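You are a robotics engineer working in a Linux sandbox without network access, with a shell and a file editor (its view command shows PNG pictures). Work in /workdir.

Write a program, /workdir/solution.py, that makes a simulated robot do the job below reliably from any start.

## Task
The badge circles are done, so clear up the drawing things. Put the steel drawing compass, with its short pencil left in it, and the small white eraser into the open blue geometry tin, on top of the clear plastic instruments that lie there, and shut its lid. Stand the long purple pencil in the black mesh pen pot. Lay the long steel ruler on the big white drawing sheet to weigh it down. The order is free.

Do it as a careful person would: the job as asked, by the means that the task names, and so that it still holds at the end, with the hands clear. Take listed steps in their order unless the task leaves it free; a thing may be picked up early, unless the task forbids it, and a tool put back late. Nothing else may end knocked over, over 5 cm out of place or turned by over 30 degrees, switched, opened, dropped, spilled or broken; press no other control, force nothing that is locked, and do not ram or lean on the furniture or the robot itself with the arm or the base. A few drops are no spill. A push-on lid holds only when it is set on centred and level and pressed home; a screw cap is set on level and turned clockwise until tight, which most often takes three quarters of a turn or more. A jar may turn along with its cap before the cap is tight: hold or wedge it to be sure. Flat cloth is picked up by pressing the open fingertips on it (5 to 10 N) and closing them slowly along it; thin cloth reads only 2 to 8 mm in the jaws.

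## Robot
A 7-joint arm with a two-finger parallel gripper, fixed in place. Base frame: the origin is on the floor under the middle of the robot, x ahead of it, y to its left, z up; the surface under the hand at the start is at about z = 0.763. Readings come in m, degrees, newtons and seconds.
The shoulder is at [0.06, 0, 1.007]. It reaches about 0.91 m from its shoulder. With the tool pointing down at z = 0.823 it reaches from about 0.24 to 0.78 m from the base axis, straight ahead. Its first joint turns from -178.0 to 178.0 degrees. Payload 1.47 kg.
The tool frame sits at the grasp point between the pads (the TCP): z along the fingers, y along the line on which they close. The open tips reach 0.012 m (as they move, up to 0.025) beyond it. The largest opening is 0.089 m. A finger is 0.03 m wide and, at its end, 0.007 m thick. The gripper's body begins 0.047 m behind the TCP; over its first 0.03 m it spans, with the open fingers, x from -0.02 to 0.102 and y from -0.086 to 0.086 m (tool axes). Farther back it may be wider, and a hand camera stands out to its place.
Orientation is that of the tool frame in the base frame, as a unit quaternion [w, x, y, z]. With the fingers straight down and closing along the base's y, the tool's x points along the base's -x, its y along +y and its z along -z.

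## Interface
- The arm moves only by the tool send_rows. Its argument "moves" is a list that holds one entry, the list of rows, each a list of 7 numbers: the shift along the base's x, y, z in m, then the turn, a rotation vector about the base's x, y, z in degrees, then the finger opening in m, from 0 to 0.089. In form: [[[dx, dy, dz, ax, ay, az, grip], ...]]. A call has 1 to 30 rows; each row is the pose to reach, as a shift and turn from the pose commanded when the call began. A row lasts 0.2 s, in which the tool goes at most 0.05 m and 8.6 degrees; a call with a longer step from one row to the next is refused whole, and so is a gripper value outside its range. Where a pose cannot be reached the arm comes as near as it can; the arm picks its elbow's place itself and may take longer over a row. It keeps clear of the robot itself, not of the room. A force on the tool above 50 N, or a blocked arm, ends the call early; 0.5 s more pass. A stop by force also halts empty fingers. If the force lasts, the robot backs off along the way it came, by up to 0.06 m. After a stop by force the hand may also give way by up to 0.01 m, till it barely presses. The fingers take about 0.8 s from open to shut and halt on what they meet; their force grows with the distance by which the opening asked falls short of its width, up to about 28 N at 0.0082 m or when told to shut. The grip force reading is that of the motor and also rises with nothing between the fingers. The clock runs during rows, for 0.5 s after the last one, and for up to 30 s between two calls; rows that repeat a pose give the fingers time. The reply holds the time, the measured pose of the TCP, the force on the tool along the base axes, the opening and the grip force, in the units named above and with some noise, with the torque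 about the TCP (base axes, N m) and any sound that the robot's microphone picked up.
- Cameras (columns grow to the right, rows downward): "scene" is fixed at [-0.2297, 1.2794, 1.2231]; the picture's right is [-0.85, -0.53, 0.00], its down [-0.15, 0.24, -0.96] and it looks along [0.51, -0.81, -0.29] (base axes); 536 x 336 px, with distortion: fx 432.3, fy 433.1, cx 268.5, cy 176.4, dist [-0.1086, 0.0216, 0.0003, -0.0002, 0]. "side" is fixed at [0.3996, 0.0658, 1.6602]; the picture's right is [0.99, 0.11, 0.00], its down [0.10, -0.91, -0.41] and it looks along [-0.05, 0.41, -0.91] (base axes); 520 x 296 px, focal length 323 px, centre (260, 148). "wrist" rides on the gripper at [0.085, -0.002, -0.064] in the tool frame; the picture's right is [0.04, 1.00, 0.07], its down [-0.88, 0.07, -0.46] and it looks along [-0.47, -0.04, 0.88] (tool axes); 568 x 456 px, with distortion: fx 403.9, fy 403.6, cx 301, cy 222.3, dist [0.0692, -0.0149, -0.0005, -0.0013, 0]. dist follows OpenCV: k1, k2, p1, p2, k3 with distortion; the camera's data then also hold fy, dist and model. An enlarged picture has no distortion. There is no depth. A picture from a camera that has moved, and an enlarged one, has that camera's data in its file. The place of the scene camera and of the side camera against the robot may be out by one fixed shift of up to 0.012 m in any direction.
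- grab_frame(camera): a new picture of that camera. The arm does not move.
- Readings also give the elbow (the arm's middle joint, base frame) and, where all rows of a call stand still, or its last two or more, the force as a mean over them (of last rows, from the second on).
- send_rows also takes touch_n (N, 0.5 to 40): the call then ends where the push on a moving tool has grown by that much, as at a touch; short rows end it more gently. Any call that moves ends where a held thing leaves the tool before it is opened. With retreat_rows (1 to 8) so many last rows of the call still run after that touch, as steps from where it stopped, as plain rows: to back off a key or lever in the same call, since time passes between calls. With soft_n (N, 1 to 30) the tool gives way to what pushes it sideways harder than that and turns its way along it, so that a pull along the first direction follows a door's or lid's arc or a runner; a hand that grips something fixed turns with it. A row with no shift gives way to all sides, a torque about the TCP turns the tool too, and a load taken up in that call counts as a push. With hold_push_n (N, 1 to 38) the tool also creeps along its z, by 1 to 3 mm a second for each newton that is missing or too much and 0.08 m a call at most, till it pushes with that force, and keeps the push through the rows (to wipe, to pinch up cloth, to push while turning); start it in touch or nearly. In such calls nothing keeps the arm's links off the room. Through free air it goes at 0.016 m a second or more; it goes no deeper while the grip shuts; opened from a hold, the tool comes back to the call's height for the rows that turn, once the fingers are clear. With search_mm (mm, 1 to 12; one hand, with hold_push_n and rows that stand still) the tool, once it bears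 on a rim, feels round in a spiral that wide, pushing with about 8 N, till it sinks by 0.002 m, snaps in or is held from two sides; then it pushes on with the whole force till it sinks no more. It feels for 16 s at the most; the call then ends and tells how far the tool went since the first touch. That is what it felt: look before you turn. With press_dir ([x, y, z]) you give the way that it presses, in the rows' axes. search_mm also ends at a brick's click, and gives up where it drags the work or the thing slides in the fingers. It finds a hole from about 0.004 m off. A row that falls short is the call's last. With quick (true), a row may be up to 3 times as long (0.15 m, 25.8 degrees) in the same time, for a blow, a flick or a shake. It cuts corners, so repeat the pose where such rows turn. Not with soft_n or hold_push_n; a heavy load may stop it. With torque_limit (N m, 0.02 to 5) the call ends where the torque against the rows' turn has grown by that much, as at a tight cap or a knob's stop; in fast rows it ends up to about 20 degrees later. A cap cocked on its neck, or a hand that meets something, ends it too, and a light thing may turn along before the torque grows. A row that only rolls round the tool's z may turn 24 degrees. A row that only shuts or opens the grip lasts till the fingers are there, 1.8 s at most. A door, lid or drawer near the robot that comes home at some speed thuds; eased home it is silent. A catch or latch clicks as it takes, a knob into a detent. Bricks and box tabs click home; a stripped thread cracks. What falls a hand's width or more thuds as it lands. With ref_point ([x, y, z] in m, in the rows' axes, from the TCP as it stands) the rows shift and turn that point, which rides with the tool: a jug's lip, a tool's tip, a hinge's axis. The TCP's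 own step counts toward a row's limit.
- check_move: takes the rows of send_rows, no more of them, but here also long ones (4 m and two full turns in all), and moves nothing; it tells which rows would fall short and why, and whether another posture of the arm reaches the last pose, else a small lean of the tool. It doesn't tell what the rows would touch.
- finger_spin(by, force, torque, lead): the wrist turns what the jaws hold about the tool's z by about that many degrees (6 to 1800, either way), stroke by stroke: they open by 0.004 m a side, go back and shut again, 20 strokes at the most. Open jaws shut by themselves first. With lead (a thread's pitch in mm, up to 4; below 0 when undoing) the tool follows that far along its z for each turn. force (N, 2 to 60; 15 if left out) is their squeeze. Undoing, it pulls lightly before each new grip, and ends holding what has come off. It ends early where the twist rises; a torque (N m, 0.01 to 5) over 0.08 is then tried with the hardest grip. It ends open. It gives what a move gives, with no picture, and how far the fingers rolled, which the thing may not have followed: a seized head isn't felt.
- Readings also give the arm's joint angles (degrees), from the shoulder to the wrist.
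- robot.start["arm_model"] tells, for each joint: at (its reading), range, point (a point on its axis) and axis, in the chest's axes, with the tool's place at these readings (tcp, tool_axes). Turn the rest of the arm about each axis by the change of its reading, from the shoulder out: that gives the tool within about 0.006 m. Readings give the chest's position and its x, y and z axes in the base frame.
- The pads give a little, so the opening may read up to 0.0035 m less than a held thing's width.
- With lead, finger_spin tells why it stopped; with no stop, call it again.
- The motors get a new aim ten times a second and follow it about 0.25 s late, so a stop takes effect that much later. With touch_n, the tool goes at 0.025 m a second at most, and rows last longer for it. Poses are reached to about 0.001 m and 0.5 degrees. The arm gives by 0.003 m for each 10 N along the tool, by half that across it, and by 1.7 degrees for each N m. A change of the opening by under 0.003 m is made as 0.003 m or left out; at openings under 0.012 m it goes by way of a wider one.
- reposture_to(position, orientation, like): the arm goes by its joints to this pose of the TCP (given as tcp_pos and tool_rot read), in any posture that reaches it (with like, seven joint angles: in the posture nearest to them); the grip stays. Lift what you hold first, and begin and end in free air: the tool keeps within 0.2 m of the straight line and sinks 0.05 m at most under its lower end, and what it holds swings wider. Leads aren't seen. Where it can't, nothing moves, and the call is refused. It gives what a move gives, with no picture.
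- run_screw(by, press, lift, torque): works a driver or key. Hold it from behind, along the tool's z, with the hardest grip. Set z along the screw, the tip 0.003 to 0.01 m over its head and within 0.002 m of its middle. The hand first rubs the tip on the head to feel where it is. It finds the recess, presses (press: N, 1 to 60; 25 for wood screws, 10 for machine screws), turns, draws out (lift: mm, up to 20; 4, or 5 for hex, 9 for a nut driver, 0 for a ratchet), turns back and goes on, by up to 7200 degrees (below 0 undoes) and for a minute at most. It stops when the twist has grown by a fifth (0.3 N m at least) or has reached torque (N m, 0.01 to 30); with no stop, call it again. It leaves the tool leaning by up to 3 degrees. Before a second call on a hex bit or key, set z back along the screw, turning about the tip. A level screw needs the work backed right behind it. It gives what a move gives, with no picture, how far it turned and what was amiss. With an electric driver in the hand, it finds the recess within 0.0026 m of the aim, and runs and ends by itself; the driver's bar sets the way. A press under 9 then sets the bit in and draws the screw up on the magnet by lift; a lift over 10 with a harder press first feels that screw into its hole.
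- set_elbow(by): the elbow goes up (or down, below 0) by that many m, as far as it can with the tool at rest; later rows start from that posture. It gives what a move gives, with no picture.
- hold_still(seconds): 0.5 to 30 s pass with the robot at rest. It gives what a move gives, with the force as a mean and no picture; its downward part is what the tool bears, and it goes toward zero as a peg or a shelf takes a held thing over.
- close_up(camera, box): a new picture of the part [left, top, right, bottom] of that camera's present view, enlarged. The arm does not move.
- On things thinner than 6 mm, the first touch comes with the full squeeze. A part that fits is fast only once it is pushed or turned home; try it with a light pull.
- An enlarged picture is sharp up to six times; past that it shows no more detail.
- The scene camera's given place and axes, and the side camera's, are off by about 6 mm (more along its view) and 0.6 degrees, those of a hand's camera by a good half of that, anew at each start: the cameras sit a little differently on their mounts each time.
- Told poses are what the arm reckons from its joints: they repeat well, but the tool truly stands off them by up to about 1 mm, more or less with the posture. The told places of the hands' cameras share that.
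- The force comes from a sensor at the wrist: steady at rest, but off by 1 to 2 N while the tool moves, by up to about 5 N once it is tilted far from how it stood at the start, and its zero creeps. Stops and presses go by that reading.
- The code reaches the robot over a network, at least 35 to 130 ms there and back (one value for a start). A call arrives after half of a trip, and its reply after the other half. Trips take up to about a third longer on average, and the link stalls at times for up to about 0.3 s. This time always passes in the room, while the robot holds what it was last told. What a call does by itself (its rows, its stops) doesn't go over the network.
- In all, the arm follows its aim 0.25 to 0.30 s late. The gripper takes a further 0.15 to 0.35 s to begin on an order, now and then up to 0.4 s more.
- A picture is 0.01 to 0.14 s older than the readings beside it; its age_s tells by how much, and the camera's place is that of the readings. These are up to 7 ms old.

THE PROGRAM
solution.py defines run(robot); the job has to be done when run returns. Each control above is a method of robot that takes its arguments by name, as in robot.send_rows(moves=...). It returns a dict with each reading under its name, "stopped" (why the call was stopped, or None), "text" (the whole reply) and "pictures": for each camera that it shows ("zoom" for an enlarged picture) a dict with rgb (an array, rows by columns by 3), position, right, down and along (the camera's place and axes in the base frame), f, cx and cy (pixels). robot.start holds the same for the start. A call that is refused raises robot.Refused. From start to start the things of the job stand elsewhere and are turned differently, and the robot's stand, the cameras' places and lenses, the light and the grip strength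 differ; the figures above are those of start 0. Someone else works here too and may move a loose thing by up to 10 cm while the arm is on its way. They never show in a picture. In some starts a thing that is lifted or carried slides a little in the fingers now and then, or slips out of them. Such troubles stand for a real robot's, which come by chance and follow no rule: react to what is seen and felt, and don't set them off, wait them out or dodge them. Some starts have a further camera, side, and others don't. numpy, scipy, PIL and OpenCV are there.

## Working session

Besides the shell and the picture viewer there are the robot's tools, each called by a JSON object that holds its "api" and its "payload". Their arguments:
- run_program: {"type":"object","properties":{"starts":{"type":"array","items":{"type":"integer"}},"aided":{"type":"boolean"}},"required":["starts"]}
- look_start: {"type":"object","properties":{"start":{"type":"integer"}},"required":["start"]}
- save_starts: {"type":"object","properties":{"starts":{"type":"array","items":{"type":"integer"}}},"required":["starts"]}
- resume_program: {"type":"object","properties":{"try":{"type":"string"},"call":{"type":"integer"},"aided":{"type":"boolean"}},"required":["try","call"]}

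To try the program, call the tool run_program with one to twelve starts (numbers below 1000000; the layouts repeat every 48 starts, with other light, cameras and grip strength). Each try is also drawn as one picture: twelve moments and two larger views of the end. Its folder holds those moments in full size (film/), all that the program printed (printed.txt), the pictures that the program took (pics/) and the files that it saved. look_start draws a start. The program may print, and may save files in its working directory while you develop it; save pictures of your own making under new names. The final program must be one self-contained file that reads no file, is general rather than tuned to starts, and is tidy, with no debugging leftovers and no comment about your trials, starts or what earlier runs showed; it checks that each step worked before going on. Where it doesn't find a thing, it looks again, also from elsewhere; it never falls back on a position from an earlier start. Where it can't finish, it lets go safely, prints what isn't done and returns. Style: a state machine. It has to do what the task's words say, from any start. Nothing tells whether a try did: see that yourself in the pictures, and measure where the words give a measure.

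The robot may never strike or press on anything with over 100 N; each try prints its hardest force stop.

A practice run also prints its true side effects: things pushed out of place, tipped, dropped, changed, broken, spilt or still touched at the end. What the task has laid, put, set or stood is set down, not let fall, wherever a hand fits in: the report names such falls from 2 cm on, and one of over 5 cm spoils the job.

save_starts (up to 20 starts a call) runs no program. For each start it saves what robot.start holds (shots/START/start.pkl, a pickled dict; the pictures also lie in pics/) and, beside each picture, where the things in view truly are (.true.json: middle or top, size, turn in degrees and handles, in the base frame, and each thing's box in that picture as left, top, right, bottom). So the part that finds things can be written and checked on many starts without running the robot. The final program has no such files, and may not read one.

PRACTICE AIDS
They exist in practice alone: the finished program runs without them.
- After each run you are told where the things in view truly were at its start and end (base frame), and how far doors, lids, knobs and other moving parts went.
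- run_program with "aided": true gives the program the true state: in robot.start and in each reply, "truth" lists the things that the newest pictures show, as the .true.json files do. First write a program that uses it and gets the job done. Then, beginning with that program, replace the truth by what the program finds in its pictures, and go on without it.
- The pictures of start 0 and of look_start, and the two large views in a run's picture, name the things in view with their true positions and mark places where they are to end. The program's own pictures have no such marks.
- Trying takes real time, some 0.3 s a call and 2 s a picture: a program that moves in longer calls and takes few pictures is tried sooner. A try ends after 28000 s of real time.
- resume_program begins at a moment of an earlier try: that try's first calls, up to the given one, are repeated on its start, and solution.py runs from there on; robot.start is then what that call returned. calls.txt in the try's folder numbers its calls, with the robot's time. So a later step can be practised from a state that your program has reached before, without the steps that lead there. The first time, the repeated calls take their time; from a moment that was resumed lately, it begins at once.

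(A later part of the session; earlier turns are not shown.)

{"api": "run_program", "payload": {"starts": [318,319,320,321,322,323,363,348,336,337,338,339], "aided": true}}

```text
start 318: the program ran to its end; ended at 422 s after 234 calls; force stops 0; side effects: none; picture: runs/053_start318/film.png
truly, at the start (base frame, m): drawing compass middle [0.727, -0.002, 0.767], turned -83.0 degrees; geometry tin inside top [0.528, -0.131, 0.763], turned 102.0 degrees; eraser middle [0.705, -0.154, 0.768], turned 139.0 degrees; geometry tin lid middle [0.476, -0.142, 0.831], turned to 97.5 degrees (shut 0.0, open 115.0); long pencil middle [0.546, 0.101, 0.765], turned 132.0 degrees; pen pot top [0.401, 0.365, 0.766], turned -86.0 degrees; steel ruler middle [0.429, -0.089, 0.762], turned -74.0 degrees; drawing sheet middle [0.729, 0.251, 0.762], its own corners [[0.62, 0.396, 0.762], [0.628, 0.099, 0.762], [0.838, 0.105, 0.762], [0.83, 0.402, 0.762]], 100% lying open; pen pot middle [0.401, 0.365, 0.811], turned -86.0 degrees; set square middle [0.517, -0.079, 0.764], turned 102.0 degrees; geometry tin middle [0.528, -0.131, 0.773], turned 102.0 degrees; left table drawer middle [0.548, 0.233, 0.667], slid to 0.0 (shut 0.0, open 0.3)
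truly, at the end (base frame, m): drawing compass middle [0.523, -0.115, 0.77], turned -150.0 degrees; geometry tin inside top [0.529, -0.131, 0.763], turned 102.0 degrees; eraser middle [0.544, -0.193, 0.771], turned -168.0 degrees; geometry tin lid middle [0.532, -0.131, 0.784], turned to -0.0 degrees (shut 0.0, open 115.0); long pencil middle [0.391, 0.386, 0.842], turned 117.0 degrees; pen pot top [0.401, 0.365, 0.766], turned -86.0 degrees; steel ruler middle [0.74, 0.256, 0.762], turned -63.0 degrees; drawing sheet middle [0.729, 0.251, 0.762], its own corners [[0.621, 0.397, 0.762], [0.627, 0.1, 0.762], [0.837, 0.105, 0.762], [0.83, 0.402, 0.762]], 100% lying open; pen pot middle [0.401, 0.365, 0.811], turned -86.0 degrees
truly, parts that move: geometry tin lid turns from 0 (shut) to 115 (open) degrees: 97.5 at the start, -0 to 110.4 on the way, -0 at the end; left table drawer slides from 0 (shut) to 300 (open) mm: 0 at the start, 0 to 0 on the way, 0 at the end; compass head turns from 0 (shut) to 48 (open) degrees: 11.8 at the start, 11.8 to 11.8 on the way, 11.8 at the end; compass needle leg turns from 6 (shut) to 90 (open) degrees: 23.6 at the start, 23.6 to 23.6 on the way, 23.6 at the end; compass clamp nut turns from 0 (shut) to 180 (open) degrees: 0 at the start, 0 to 0 on the way, 0 at the end; glue stick knob turns from 0 (shut) to 180 (open) degrees: -0 at the start, -0 to -0 on the way, -0 at the end

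start 319: the program ran to its end; ended at 415 s after 244 calls; force stops 0; side effects: none; picture: runs/053_start319/film.png
truly, at the start (base frame, m): drawing compass middle [0.524, 0.53, 0.775], turned -37.0 degrees; geometry tin inside top [0.483, 0.206, 0.772], turned 107.0 degrees; eraser middle [0.693, 0.386, 0.776], turned -94.0 degrees; geometry tin lid middle [0.428, 0.189, 0.838], turned to 104.0 degrees (shut 0.0, open 115.0); long pencil middle [0.386, 0.459, 0.773], turned 105.0 degrees; pen pot top [0.082, 0.52, 0.774], turned 127.0 degrees; steel ruler middle [0.26, 0.343, 0.77], turned -45.0 degrees; drawing sheet middle [0.353, 0.715, 0.77], its own corners [[0.173, 0.74, 0.77], [0.39, 0.537, 0.77], [0.533, 0.691, 0.77], [0.316, 0.893, 0.77]], 100% lying open; pen pot middle [0.082, 0.52, 0.819], turned 127.0 degrees; left table drawer middle [0.239, 0.574, 0.675], slid to 0.0 (shut 0.0, open 0.3)
truly, at the end (base frame, m): drawing compass middle [0.498, 0.193, 0.778], turned 35.0 degrees; geometry tin inside top [0.484, 0.206, 0.772], turned 107.0 degrees; eraser middle [0.467, 0.266, 0.779], turned -163.0 degrees; geometry tin lid middle [0.487, 0.207, 0.792], turned to -0.0 degrees (shut 0.0, open 115.0); long pencil middle [0.071, 0.523, 0.841], turned -20.0 degrees; pen pot top [0.082, 0.52, 0.774], turned 127.0 degrees; steel ruler middle [0.368, 0.719, 0.77], turned -69.0 degrees; drawing sheet middle [0.354, 0.716, 0.77], its own corners [[0.173, 0.739, 0.77], [0.392, 0.538, 0.77], [0.534, 0.692, 0.77], [0.316, 0.894, 0.77]], 100% lying open; pen pot middle [0.082, 0.52, 0.819], turned 127.0 degrees
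truly, parts that move: geometry tin lid turns from 0 (shut) to 115 (open) degrees: 104 at the start, -0 to 110.2 on the way, -0 at the end; left table drawer slides from 0 (shut) to 300 (open) mm: 0 at the start, 0 to 0 on the way, 0 at the end; compass head turns from 0 (shut) to 48 (open) degrees: 11.8 at the start, 11.8 to 11.8 on the way, 11.8 at the end; compass needle leg turns from 6 (shut) to 90 (open) degrees: 23.6 at the start, 23.6 to 23.6 on the way, 23.6 at the end; compass clamp nut turns from 0 (shut) to 180 (open) degrees: 0 at the start, 0 to 0 on the way, 0 at the end; glue stick knob turns from 0 (shut) to 180 (open) degrees: -0 at the start, -0 to -0 on the way, -0 at the end

start 320: the program ran to its end; ended at 573 s after 347 calls; force stops 0; side effects: none; picture: runs/053_start320/film.png
truly, at the start (base frame, m): drawing compass middle [0.579, 0.464, 0.761], turned -55.0 degrees; geometry tin inside top [0.544, 0.26, 0.757], turned 127.0 degrees; eraser middle [0.727, 0.248, 0.762], turned -81.0 degrees; geometry tin lid middle [0.495, 0.223, 0.823], turned to 108.4 degrees (shut 0.0, open 115.0); long pencil middle [0.303, 0.444, 0.759], turned 63.0 degrees; pen pot top [0.208, 0.571, 0.76], turned 56.0 degrees; steel ruler middle [0.414, 0.324, 0.756], turned 63.0 degrees; drawing sheet middle [0.419, 0.658, 0.756], its own corners [[0.24, 0.685, 0.756], [0.454, 0.479, 0.756], [0.599, 0.631, 0.756], [0.385, 0.836, 0.756]], 100% lying open; set square middle [0.512, 0.303, 0.758], turned 127.0 degrees; geometry tin middle [0.544, 0.26, 0.767], turned 127.0 degrees; protractor middle [0.568, 0.229, 0.758], turned 129.0 degrees; compass head middle [0.539, 0.465, 0.761], turned to 11.8 degrees (shut 0.0, open 48.0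); short pencil middle [0.597, 0.461, 0.761], turned 20.0 degrees; compass needle leg middle [0.573, 0.485, 0.759], turned to 23.6 degrees (shut 6.0, open 90.0); compass clamp nut middle [0.615, 0.458, 0.761], turned to 0.0 degrees (shut 0.0, open 180.0); pen pot middle [0.208, 0.571, 0.805], turned 56.0 degrees
truly, at the end (base frame, m): drawing compass middle [0.533, 0.274, 0.764], turned -124.0 degrees; geometry tin inside top [0.545, 0.261, 0.757], turned 127.0 degrees; eraser middle [0.586, 0.213, 0.765], turned -142.0 degrees; geometry tin lid middle [0.548, 0.263, 0.778], turned to -0.0 degrees (shut 0.0, open 115.0); long pencil middle [0.198, 0.577, 0.826], turned -33.0 degrees; pen pot top [0.208, 0.571, 0.76], turned 56.0 degrees; steel ruler middle [0.43, 0.659, 0.756], turned 110.0 degrees; drawing sheet middle [0.42, 0.657, 0.756], its own corners [[0.24, 0.684, 0.756], [0.455, 0.479, 0.756], [0.6, 0.631, 0.756], [0.385, 0.836, 0.756]], 100% lying open; pen pot middle [0.208, 0.571, 0.805], turned 56.0 degrees
truly, parts that move: geometry tin lid turns from 0 (shut) to 115 (open) degrees: 108.4 at the start, -0 to 108.4 on the way, -0 at the end; compass head turns from 0 (shut) to 48 (open) degrees: 11.8 at the start, 11.8 to 11.8 on the way, 11.8 at the end; compass needle leg turns from 6 (shut) to 90 (open) degrees: 23.6 at the start, 23.6 to 23.6 on the way, 23.6 at the end; compass clamp nut turns from 0 (shut) to 180 (open) degrees: 0 at the start, 0 to 0 on the way, 0 at the end; right table drawer slides from 0 (shut) to 300 (open) mm: 0 at the start, 0 to 0 on the way, 0 at the end; left table drawer slides from 0 (shut) to 300 (open) mm: 0 at the start, 0 to 0 on the way, 0 at the end
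[193 lay_ruler] ruler: the arm was stopped in row 16: the held thing left the tool; the commanded pose is now the measured one

start 321: the program ran to its end; ended at 406 s after 238 calls; force stops 0; side effects: none; picture: runs/053_start321/film.png
truly, at the start (base frame, m): drawing compass middle [0.495, 0.477, 0.759], turned -47.0 degrees; geometry tin inside top [0.479, 0.155, 0.756], turned 170.0 degrees; eraser middle [0.7, 0.332, 0.76], turned 11.0 degrees; geometry tin lid middle [0.468, 0.093, 0.821], turned to 110.1 degrees (shut 0.0, open 115.0); long pencil middle [0.331, 0.369, 0.757], turned -73.0 degrees; pen pot top [0.146, 0.579, 0.758], turned 52.0 degrees; steel ruler middle [0.198, 0.303, 0.754], turned -45.0 degrees; drawing sheet middle [0.315, 0.655, 0.754], its own corners [[0.135, 0.677, 0.754], [0.354, 0.477, 0.754], [0.496, 0.633, 0.754], [0.276, 0.832, 0.754]], 100% lying open; geometry tin middle [0.479, 0.155, 0.765], turned 170.0 degrees; protractor middle [0.518, 0.148, 0.757], turned 172.0 degrees; set square middle [0.427, 0.165, 0.757], turned 170.0 degrees; large paper disc middle [0.73, 0.213, 0.754], its own corners [[0.691, 0.21, 0.754], [0.733, 0.174, 0.754], [0.77, 0.216, 0.754], [0.727, 0.253, 0.754]], 100% lying open; right table drawer middle [0.672, 0.107, 0.659], slid to 0.0 (shut 0.0, open 0.3); medium paper disc middle [0.795, 0.15, 0.754], its own corners [[0.768, 0.138, 0.754], [0.808, 0.123, 0.754], [0.822, 0.163, 0.754], [0.783, 0.178, 0.754]], 100% lying open
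truly, at the end (base frame, m): geometry tin inside top [0.481, 0.155, 0.756], turned 169.0 degrees; eraser middle [0.543, 0.146, 0.763], turned 79.0 degrees; geometry tin lid middle [0.481, 0.158, 0.777], turned to -0.0 degrees (shut 0.0, open 115.0); long pencil middle [0.134, 0.588, 0.828], turned 150.0 degrees; pen pot top [0.146, 0.579, 0.758], turned 52.0 degrees; steel ruler middle [0.328, 0.659, 0.755], turned -68.0 degrees; drawing sheet middle [0.315, 0.655, 0.754], its own corners [[0.135, 0.677, 0.754], [0.355, 0.477, 0.754], [0.496, 0.633, 0.754], [0.276, 0.833, 0.754]], 100% lying open; pen pot middle [0.146, 0.579, 0.803], turned 52.0 degrees
truly, parts that move: geometry tin lid turns from 0 (shut) to 115 (open) degrees: 110.1 at the start, -0 to 110.2 on the way, -0 at the end; right table drawer slides from 0 (shut) to 300 (open) mm: 0 at the start, 0 to 0 on the way, 0 at the end; compass clamp nut turns from 0 (shut) to 180 (open) degrees: 0 at the start, 0 to 0 on the way, 0 at the end; compass head turns from 0 (shut) to 48 (open) degrees: 11.8 at the start, 11.8 to 11.8 on the way, 11.8 at the end; compass needle leg turns from 6 (shut) to 90 (open) degrees: 23.6 at the start, 23.6 to 23.6 on the way, 23.6 at the end; glue stick knob turns from 0 (shut) to 180 (open) degrees: -0 at the start, -0 to -0 on the way, -0 at the end; silver safety pin point turns from 0 (shut) to 28 (open) degrees: 0 at the start, 0 to 0 on the way, 0 at the end

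start 322: the program ran to its end; ended at 449 s after 244 calls; force stops 0; side effects: none; picture: runs/053_start322/film.png
truly, at the start (base frame, m): drawing compass middle [0.611, 0.429, 0.756], turned -52.0 degrees; geometry tin inside top [0.507, 0.151, 0.753], turned 131.0 degrees; eraser middle [0.778, 0.255, 0.757], turned 144.0 degrees; geometry tin lid middle [0.468, 0.118, 0.82], turned to 95.0 degrees (shut 0.0, open 115.0); long pencil middle [0.448, 0.326, 0.754], turned -165.0 degrees; pen pot top [0.19, 0.459, 0.755], turned 92.0 degrees; steel ruler middle [0.314, 0.274, 0.751], turned -48.0 degrees; drawing sheet middle [0.482, 0.618, 0.751], its own corners [[0.307, 0.67, 0.751], [0.491, 0.436, 0.751], [0.656, 0.566, 0.751], [0.473, 0.8, 0.751]], 100% lying open; pen pot middle [0.19, 0.459, 0.8], turned 92.0 degrees
truly, at the end (base frame, m): drawing compass middle [0.497, 0.163, 0.759], turned -123.0 degrees; geometry tin inside top [0.509, 0.153, 0.753], turned 129.0 degrees; eraser middle [0.551, 0.104, 0.76], turned 40.0 degrees; geometry tin lid middle [0.511, 0.155, 0.773], turned to -0.0 degrees (shut 0.0, open 115.0); long pencil middle [0.176, 0.466, 0.824], turned 145.0 degrees; pen pot top [0.19, 0.459, 0.755], turned 92.0 degrees; steel ruler middle [0.495, 0.619, 0.751], turned -79.0 degrees; drawing sheet middle [0.482, 0.618, 0.751], its own corners [[0.308, 0.669, 0.751], [0.492, 0.436, 0.751], [0.657, 0.567, 0.751], [0.472, 0.8, 0.751]], 100% lying open; pen pot middle [0.19, 0.459, 0.8], turned 92.0 degrees
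truly, parts that move: geometry tin lid turns from 0 (shut) to 115 (open) degrees: 95 at the start, -0 to 111.1 on the way, -0 at the end; compass clamp nut turns from 0 (shut) to 180 (open) degrees: 0 at the start, 0 to 0 on the way, 0 at the end; compass head turns from 0 (shut) to 48 (open) degrees: 11.8 at the start, 11.8 to 11.8 on the way, 11.8 at the end; compass needle leg turns from 6 (shut) to 90 (open) degrees: 23.6 at the start, 23.6 to 23.6 on the way, 23.6 at the end; left table drawer slides from 0 (shut) to 300 (open) mm: 0 at the start, 0 to 0 on the way, 0 at the end; glue stick knob turns from 0 (shut) to 180 (open) degrees: -0 at the start, -0 to -0 on the way, -0 at the end

start 323: the program ran to its end; ended at 412 s after 238 calls; force stops 0; side effects: none; picture: runs/053_start323/film.png
truly, at the start (base frame, m): drawing compass middle [0.524, 0.461, 0.774], turned -48.0 degrees; geometry tin inside top [0.518, 0.247, 0.77], turned 158.0 degrees; eraser middle [0.623, 0.366, 0.774], turned 37.0 degrees; geometry tin lid middle [0.498, 0.196, 0.838], turned to 100.0 degrees (shut 0.0, open 115.0); long pencil middle [0.336, 0.36, 0.772], turned 59.0 degrees; pen pot top [0.272, 0.497, 0.772], turned -85.0 degrees; steel ruler middle [0.266, 0.268, 0.769], turned -39.0 degrees; drawing sheet middle [0.352, 0.645, 0.769], its own corners [[0.17, 0.66, 0.769], [0.398, 0.469, 0.769], [0.533, 0.63, 0.769], [0.306, 0.821, 0.769]], 100% lying open; pen pot middle [0.272, 0.497, 0.817], turned -85.0 degrees; paper offcut middle [0.101, 0.783, 0.769], its own corners [[0.062, 0.781, 0.769], [0.135, 0.763, 0.769], [0.141, 0.786, 0.769], [0.068, 0.804, 0.769]], 100% lying open
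truly, at the end (base frame, m): drawing compass middle [0.502, 0.253, 0.777], turned -93.0 degrees; geometry tin inside top [0.518, 0.248, 0.77], turned 158.0 degrees; eraser middle [0.578, 0.227, 0.778], turned 68.0 degrees; geometry tin lid middle [0.52, 0.251, 0.791], turned to -0.0 degrees (shut 0.0, open 115.0); long pencil middle [0.265, 0.507, 0.84], turned -45.0 degrees; pen pot top [0.272, 0.497, 0.772], turned -85.0 degrees; steel ruler middle [0.328, 0.664, 0.769], turned -2.0 degrees; drawing sheet middle [0.352, 0.643, 0.769], its own corners [[0.17, 0.656, 0.769], [0.4, 0.467, 0.769], [0.533, 0.63, 0.769], [0.304, 0.818, 0.769]], 100% lying open; pen pot middle [0.272, 0.497, 0.817], turned -85.0 degrees
truly, parts that move: geometry tin lid turns from 0 (shut) to 115 (open) degrees: 100 at the start, -0 to 110.1 on the way, -0 at the end; compass head turns from 0 (shut) to 48 (open) degrees: 11.8 at the start, 11.8 to 11.8 on the way, 11.8 at the end; compass needle leg turns from 6 (shut) to 90 (open) degrees: 23.6 at the start, 23.6 to 23.6 on the way, 23.6 at the end; compass clamp nut turns from 0 (shut) to 180 (open) degrees: 0 at the start, 0 to 0 on the way, 0 at the end; glue stick knob turns from 0 (shut) to 180 (open) degrees: -0 at the start, -0 to -0 on the way, -0 at the end
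[220 lay_ruler] ruler: the arm was stopped in row 16: the held thing left the tool; the commanded pose is now the measured one
[233 flatten_ruler] ruler: the hand cannot pass over it

start 363: the program ran to its end; ended at 611 s after 360 calls; force stops 0; side effects: none; picture: runs/053_start363/film.png
truly, at the start (base frame, m): drawing compass middle [0.456, 0.475, 0.764], turned -45.0 degrees; geometry tin inside top [0.465, 0.194, 0.761], turned 104.0 degrees; eraser middle [0.608, 0.264, 0.765], turned -172.0 degrees; geometry tin lid middle [0.405, 0.179, 0.826], turned to 108.9 degrees (shut 0.0, open 115.0); long pencil middle [0.313, 0.366, 0.763], turned -178.0 degrees; pen pot top [0.166, 0.477, 0.763], turned -87.0 degrees; steel ruler middle [0.217, 0.28, 0.759], turned -37.0 degrees; drawing sheet middle [0.281, 0.658, 0.759], its own corners [[0.1, 0.675, 0.759], [0.326, 0.482, 0.759], [0.462, 0.642, 0.759], [0.236, 0.835, 0.759]], 100% lying open; geometry tin middle [0.465, 0.194, 0.77], turned 104.0 degrees; protractor middle [0.474, 0.156, 0.762], turned 106.0 degrees; set square middle [0.452, 0.245, 0.762], turned 104.0 degrees
truly, at the end (base frame, m): drawing compass middle [0.477, 0.179, 0.768], turned 33.0 degrees; geometry tin inside top [0.465, 0.194, 0.761], turned 104.0 degrees; eraser middle [0.452, 0.256, 0.768], turned -165.0 degrees; geometry tin lid middle [0.468, 0.195, 0.782], turned to -0.0 degrees (shut 0.0, open 115.0); long pencil middle [0.153, 0.483, 0.832], turned 149.0 degrees; pen pot top [0.166, 0.477, 0.763], turned -87.0 degrees; steel ruler middle [0.295, 0.661, 0.76], turned -66.0 degrees; drawing sheet middle [0.281, 0.659, 0.759], its own corners [[0.1, 0.675, 0.759], [0.327, 0.482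, 0.759], [0.462, 0.643, 0.759], [0.236, 0.835, 0.759]], 100% lying open; pen pot middle [0.166, 0.477, 0.808], turned -87.0 degrees
truly, parts that move: geometry tin lid turns from 0 (shut) to 115 (open) degrees: 108.9 at the start, -0 to 109 on the way, -0 at the end; compass head turns from 0 (shut) to 48 (open) degrees: 11.8 at the start, 11.8 to 11.8 on the way, 11.8 at the end; compass needle leg turns from 6 (shut) to 90 (open) degrees: 23.6 at the start, 23.6 to 23.6 on the way, 23.6 at the end; compass clamp nut turns from 0 (shut) to 180 (open) degrees: 0 at the start, 0 to 0 on the way, 0 at the end
[221 slide_ruler] ruler: the ruler is no longer where it was

start 348: the program ran to its end; ended at 446 s after 240 calls; force stops 0; side effects: none; picture: runs/053_start348/film.png
truly, at the start (base frame, m): drawing compass middle [0.571, 0.381, 0.768], turned -56.0 degrees; geometry tin inside top [0.512, 0.133, 0.765], turned 141.0 degrees; eraser middle [0.694, 0.259, 0.769], turned 177.0 degrees; geometry tin lid middle [0.479, 0.092, 0.832], turned to 97.1 degrees (shut 0.0, open 115.0); long pencil middle [0.346, 0.352, 0.766], turned 46.0 degrees; pen pot top [0.178, 0.385, 0.767], turned -67.0 degrees; steel ruler middle [0.398, 0.088, 0.763], turned -58.0 degrees; drawing sheet middle [0.415, 0.582, 0.763], its own corners [[0.238, 0.622, 0.763], [0.436, 0.401, 0.763], [0.592, 0.541, 0.763], [0.394, 0.762, 0.763]], 100% lying open; pen pot middle [0.178, 0.385, 0.812], turned -67.0 degrees
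truly, at the end (base frame, m): geometry tin inside top [0.512, 0.133, 0.765], turned 141.0 degrees; eraser middle [0.562, 0.096, 0.772], turned -128.0 degrees; geometry tin lid middle [0.514, 0.135, 0.785], turned to -0.0 degrees (shut 0.0, open 115.0); long pencil middle [0.168, 0.392, 0.833], turned -37.0 degrees; pen pot top [0.178, 0.385, 0.767], turned -67.0 degrees; steel ruler middle [0.418, 0.593, 0.763], turned -21.0 degrees; drawing sheet middle [0.415, 0.582, 0.763], its own corners [[0.238, 0.624, 0.763], [0.434, 0.401, 0.763], [0.592, 0.539, 0.763], [0.396, 0.763, 0.763]], 100% lying open; pen pot middle [0.178, 0.385, 0.812], turned -67.0 degrees
truly, parts that move: geometry tin lid turns from 0 (shut) to 115 (open) degrees: 97.1 at the start, -0 to 110 on the way, -0 at the end; compass head turns from 0 (shut) to 48 (open) degrees: 11.8 at the start, 11.8 to 11.8 on the way, 11.8 at the end; compass needle leg turns from 6 (shut) to 90 (open) degrees: 23.6 at the start, 23.6 to 23.6 on the way, 23.6 at the end; compass clamp nut turns from 0 (shut) to 180 (open) degrees: 0 at the start, 0 to 0 on the way, 0 at the end

start 336: the program ran to its end; ended at 462 s after 267 calls; force stops 0; side effects: none; picture: runs/053_start336/film.png
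truly, at the start (base frame, m): drawing compass middle [0.536, 0.48, 0.77], turned -65.0 degrees; geometry tin inside top [0.493, 0.249, 0.766], turned 129.0 degrees; eraser middle [0.607, 0.299, 0.77], turned 153.0 degrees; geometry tin lid middle [0.444, 0.209, 0.831], turned to 110.6 degrees (shut 0.0, open 115.0); long pencil middle [0.309, 0.416, 0.768], turned 167.0 degrees; pen pot top [0.127, 0.443, 0.768], turned -159.0 degrees; steel ruler middle [0.33, 0.252, 0.765], turned 132.0 degrees; drawing sheet middle [0.394, 0.663, 0.764], its own corners [[0.216, 0.699, 0.764], [0.42, 0.483, 0.764], [0.573, 0.627, 0.764], [0.369, 0.843, 0.764]], 100% lying open; pen pot middle [0.127, 0.443, 0.813], turned -159.0 degrees
truly, at the end (base frame, m): drawing compass middle [0.482, 0.261, 0.773], turned -123.0 degrees; geometry tin inside top [0.494, 0.249, 0.766], turned 129.0 degrees; eraser middle [0.536, 0.202, 0.774], turned -141.0 degrees; geometry tin lid middle [0.496, 0.251, 0.787], turned to -0.0 degrees (shut 0.0, open 115.0); long pencil middle [0.115, 0.452, 0.838], turned 150.0 degrees; pen pot top [0.127, 0.443, 0.768], turned -159.0 degrees; steel ruler middle [0.408, 0.668, 0.765], turned 106.0 degrees; drawing sheet middle [0.394, 0.663, 0.764], its own corners [[0.216, 0.7, 0.764], [0.419, 0.483, 0.764], [0.572, 0.626, 0.764], [0.37, 0.843, 0.764]], 100% lying open; pen pot middle [0.127, 0.443, 0.813], turned -159.0 degrees
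truly, parts that move: geometry tin lid turns from 0 (shut) to 115 (open) degrees: 110.6 at the start, -0 to 110.7 on the way, -0 at the end; compass head turns from 0 (shut) to 48 (open) degrees: 11.8 at the start, 11.8 to 11.8 on the way, 11.8 at the end; compass needle leg turns from 6 (shut) to 90 (open) degrees: 23.6 at the start, 23.6 to 23.6 on the way, 23.6 at the end; compass clamp nut turns from 0 (shut) to 180 (open) degrees: 0 at the start, 0 to 0 on the way, 0 at the end

start 337: the program ran to its end; ended at 441 s after 240 calls; force stops 0; side effects: none; picture: runs/053_start337/film.png
truly, at the start (base frame, m): drawing compass middle [0.522, 0.472, 0.766], turned -47.0 degrees; geometry tin inside top [0.507, 0.229, 0.762], turned 58.0 degrees; eraser middle [0.707, 0.289, 0.766], turned 88.0 degrees; geometry tin lid middle [0.46, 0.258, 0.829], turned to 100.0 degrees (shut 0.0, open 115.0); long pencil middle [0.398, 0.364, 0.764], turned 29.0 degrees; pen pot top [0.25, 0.42, 0.764], turned -51.0 degrees; steel ruler middle [0.236, 0.297, 0.761], turned -46.0 degrees; drawing sheet middle [0.372, 0.648, 0.76], its own corners [[0.193, 0.68, 0.76], [0.401, 0.469, 0.76], [0.551, 0.616, 0.76], [0.342, 0.828, 0.76]], 100% lying open; pen pot middle [0.25, 0.42, 0.809], turned -51.0 degrees; left table drawer middle [0.252, 0.512, 0.665], slid to 0.0 (shut 0.0, open 0.3)
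truly, at the end (base frame, m): drawing compass middle [0.509, 0.214, 0.769], turned -14.0 degrees; geometry tin inside top [0.511, 0.233, 0.762], turned 58.0 degrees; eraser middle [0.547, 0.285, 0.769], turned -32.0 degrees; geometry tin lid middle [0.513, 0.231, 0.783], turned to -0.0 degrees (shut 0.0, open 115.0); long pencil middle [0.243, 0.431, 0.831], turned -47.0 degrees; pen pot top [0.25, 0.42, 0.764], turned -51.0 degrees; steel ruler middle [0.376, 0.661, 0.761], turned -18.0 degrees; drawing sheet middle [0.371, 0.649, 0.761], its own corners [[0.192, 0.681, 0.76], [0.4, 0.469, 0.766], [0.549, 0.616, 0.762], [0.341, 0.828, 0.76]], 100% lying open; pen pot middle [0.25, 0.42, 0.809], turned -51.0 degrees
truly, parts that move: geometry tin lid turns from 0 (shut) to 115 (open) degrees: 100 at the start, -0 to 109.4 on the way, -0 at the end; left table drawer slides from 0 (shut) to 300 (open) mm: 0 at the start, 0 to 0 on the way, 0 at the end; compass head turns from 0 (shut) to 48 (open) degrees: 11.8 at the start, 11.8 to 11.8 on the way, 11.8 at the end; compass needle leg turns from 6 (shut) to 90 (open) degrees: 23.6 at the start, 23.6 to 23.6 on the way, 23.6 at the end; compass clamp nut turns from 0 (shut) to 180 (open) degrees: 0 at the start, 0 to 0 on the way, 0 at the end

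start 338: the program ran to its end; ended at 431 s after 252 calls; force stops 0; side effects: none; picture: runs/053_start338/film.png
truly, at the start (base frame, m): drawing compass middle [0.46, 0.502, 0.757], turned -43.0 degrees; geometry tin inside top [0.388, 0.319, 0.753], turned 143.0 degrees; eraser middle [0.671, 0.376, 0.757], turned 77.0 degrees; geometry tin lid middle [0.356, 0.276, 0.821], turned to 97.5 degrees (shut 0.0, open 115.0); long pencil middle [0.256, 0.402, 0.755], turned 54.0 degrees; pen pot top [0.021, 0.466, 0.755], turned -153.0 degrees; steel ruler middle [0.204, 0.302, 0.752], turned -33.0 degrees; drawing sheet middle [0.278, 0.677, 0.751], its own corners [[0.097, 0.694, 0.751], [0.322, 0.5, 0.751], [0.459, 0.659, 0.751], [0.234, 0.853, 0.751]], 100% lying open; geometry tin middle [0.388, 0.319, 0.762], turned 143.0 degrees; set square middle [0.345, 0.35, 0.754], turned 143.0 degrees; protractor middle [0.419, 0.295, 0.754], turned 145.0 degrees; compass head middle [0.421, 0.495, 0.757], turned to 11.8 degrees (shut 0.0, open 48.0); short pencil middle [0.478, 0.502, 0.757], turned 32.0 degrees; compass needle leg middle [0.45, 0.521, 0.755], turned to 23.6 degrees (shut 6.0, open 90.0); compass clamp nut middle [0.496, 0.504, 0.757], turned to 0.0 degrees (shut 0.0, open 180.0)
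truly, at the end (base frame, m): drawing compass middle [0.375, 0.328, 0.76], turned -109.0 degrees; geometry tin inside top [0.389, 0.319, 0.753], turned 143.0 degrees; eraser middle [0.442, 0.283, 0.761], turned 53.0 degrees; geometry tin lid middle [0.391, 0.322, 0.774], turned to -0.0 degrees (shut 0.0, open 115.0); long pencil middle [0.01, 0.471, 0.823], turned -16.0 degrees; pen pot top [0.021, 0.466, 0.755], turned -153.0 degrees; steel ruler middle [0.282, 0.687, 0.752], turned -16.0 degrees; drawing sheet middle [0.278, 0.676, 0.751], its own corners [[0.097, 0.692, 0.751], [0.324, 0.5, 0.751], [0.459, 0.66, 0.751], [0.233, 0.852, 0.751]], 100% lying open; pen pot middle [0.021, 0.466, 0.8], turned -153.0 degrees; compass head middle [0.352, 0.36, 0.76], turned to 11.8 degrees (shut 0.0, open 48.0); set square middle [0.347, 0.351, 0.754], turned 143.0 degrees
truly, parts that move: geometry tin lid turns from 0 (shut) to 115 (open) degrees: 97.5 at the start, -0 to 110 on the way, -0 at the end; compass head turns from 0 (shut) to 48 (open) degrees: 11.8 at the start, 11.8 to 11.8 on the way, 11.8 at the end; compass needle leg turns from 6 (shut) to 90 (open) degrees: 23.6 at the start, 23.6 to 23.6 on the way, 23.6 at the end; compass clamp nut turns from 0 (shut) to 180 (open) degrees: 0 at the start, 0 to 0 on the way, 0 at the end; glue stick knob turns from 0 (shut) to 180 (open) degrees: -0 at the start, -0 to -0 on the way, -0 at the end

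start 339: the program ran to its end; ended at 495 s after 266 calls; force stops 0; side effects: none; picture: runs/053_start339/film.png
truly, at the start (base frame, m): drawing compass middle [0.496, 0.553, 0.76], turned -41.0 degrees; geometry tin inside top [0.506, 0.307, 0.757], turned 112.0 degrees; eraser middle [0.664, 0.36, 0.761], turned 79.0 degrees; geometry tin lid middle [0.457, 0.287, 0.824], turned to 97.0 degrees (shut 0.0, open 115.0); long pencil middle [0.308, 0.438, 0.758], turned -69.0 degrees; pen pot top [0.045, 0.668, 0.759], turned -71.0 degrees; steel ruler middle [0.224, 0.402, 0.755], turned -36.0 degrees; drawing sheet middle [0.329, 0.737, 0.755], its own corners [[0.148, 0.755, 0.755], [0.373, 0.561, 0.755], [0.51, 0.72, 0.755], [0.285, 0.914, 0.755]], 100% lying open; pen pot middle [0.045, 0.668, 0.804], turned -71.0 degrees; left table drawer middle [0.22, 0.591, 0.66], slid to 0.0 (shut 0.0, open 0.3)
truly, at the end (base frame, m): drawing compass middle [0.522, 0.295, 0.763], turned 41.0 degrees; geometry tin inside top [0.506, 0.308, 0.757], turned 112.0 degrees; eraser middle [0.485, 0.367, 0.764], turned 23.0 degrees; geometry tin lid middle [0.509, 0.309, 0.777], turned to -0.0 degrees (shut 0.0, open 115.0); long pencil middle [0.03, 0.671, 0.828], turned 164.0 degrees; pen pot top [0.044, 0.668, 0.759], turned -71.0 degrees; steel ruler middle [0.34, 0.741, 0.756], turned -67.0 degrees; drawing sheet middle [0.329, 0.737, 0.755], its own corners [[0.148, 0.754, 0.755], [0.374, 0.561, 0.755], [0.51, 0.72, 0.755], [0.285, 0.914, 0.755]], 100% lying open; pen pot middle [0.044, 0.668, 0.804], turned -71.0 degrees; left table drawer middle [0.22, 0.591, 0.66], slid to 0.0 (shut 0.0, open 0.3)
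truly, parts that move: geometry tin lid turns from 0 (shut) to 115 (open) degrees: 97 at the start, -0 to 110 on the way, -0 at the end; left table drawer slides from 0 (shut) to 300 (open) mm: 0 at the start, 0 to 0 on the way, 0 at the end; right table drawer slides from 0 (shut) to 300 (open) mm: 0 at the start, 0 to 0 on the way, 0 at the end; compass head turns from 0 (shut) to 48 (open) degrees: 11.8 at the start, 11.8 to 11.8 on the way, 11.8 at the end; compass needle leg turns from 6 (shut) to 90 (open) degrees: 23.6 at the start, 23.6 to 23.6 on the way, 23.6 at the end; compass clamp nut turns from 0 (shut) to 180 (open) degrees: 0 at the start, 0 to 0 on the way, 0 at the end
[178 slide_ruler] ruler: the ruler is no longer where it was
```

```bash
cd /workdir; ls; awk 'length>100' src/*.py | head; wc -l src/*.py; cat build.sh
```

```text
__pycache__
build.sh
dev
exp
log.txt
pics
runs
shots
solution.py
src
src_bak_035
src_bak_041
src_bak_047
src_bak_052
src_old
start0
tmp
tools
  176 src/a_base.py
  409 src/b_vision.py
  127 src/c_arm.py
  383 src/d_desk.py
  476 src/e_job.py
 1571 total
#!/bin/bash
# ./build.sh [dev ["'chore', ..."]]
cd /workdir
cat src/[a-e]_*.py > solution.py
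if [ "$1" = dev ]; then echo "SKIP=[$2]; FAULTS=[$3]" >> solution.py; cat dev/debug.py >> solution.py; fi
python3 -c "import solution"
```

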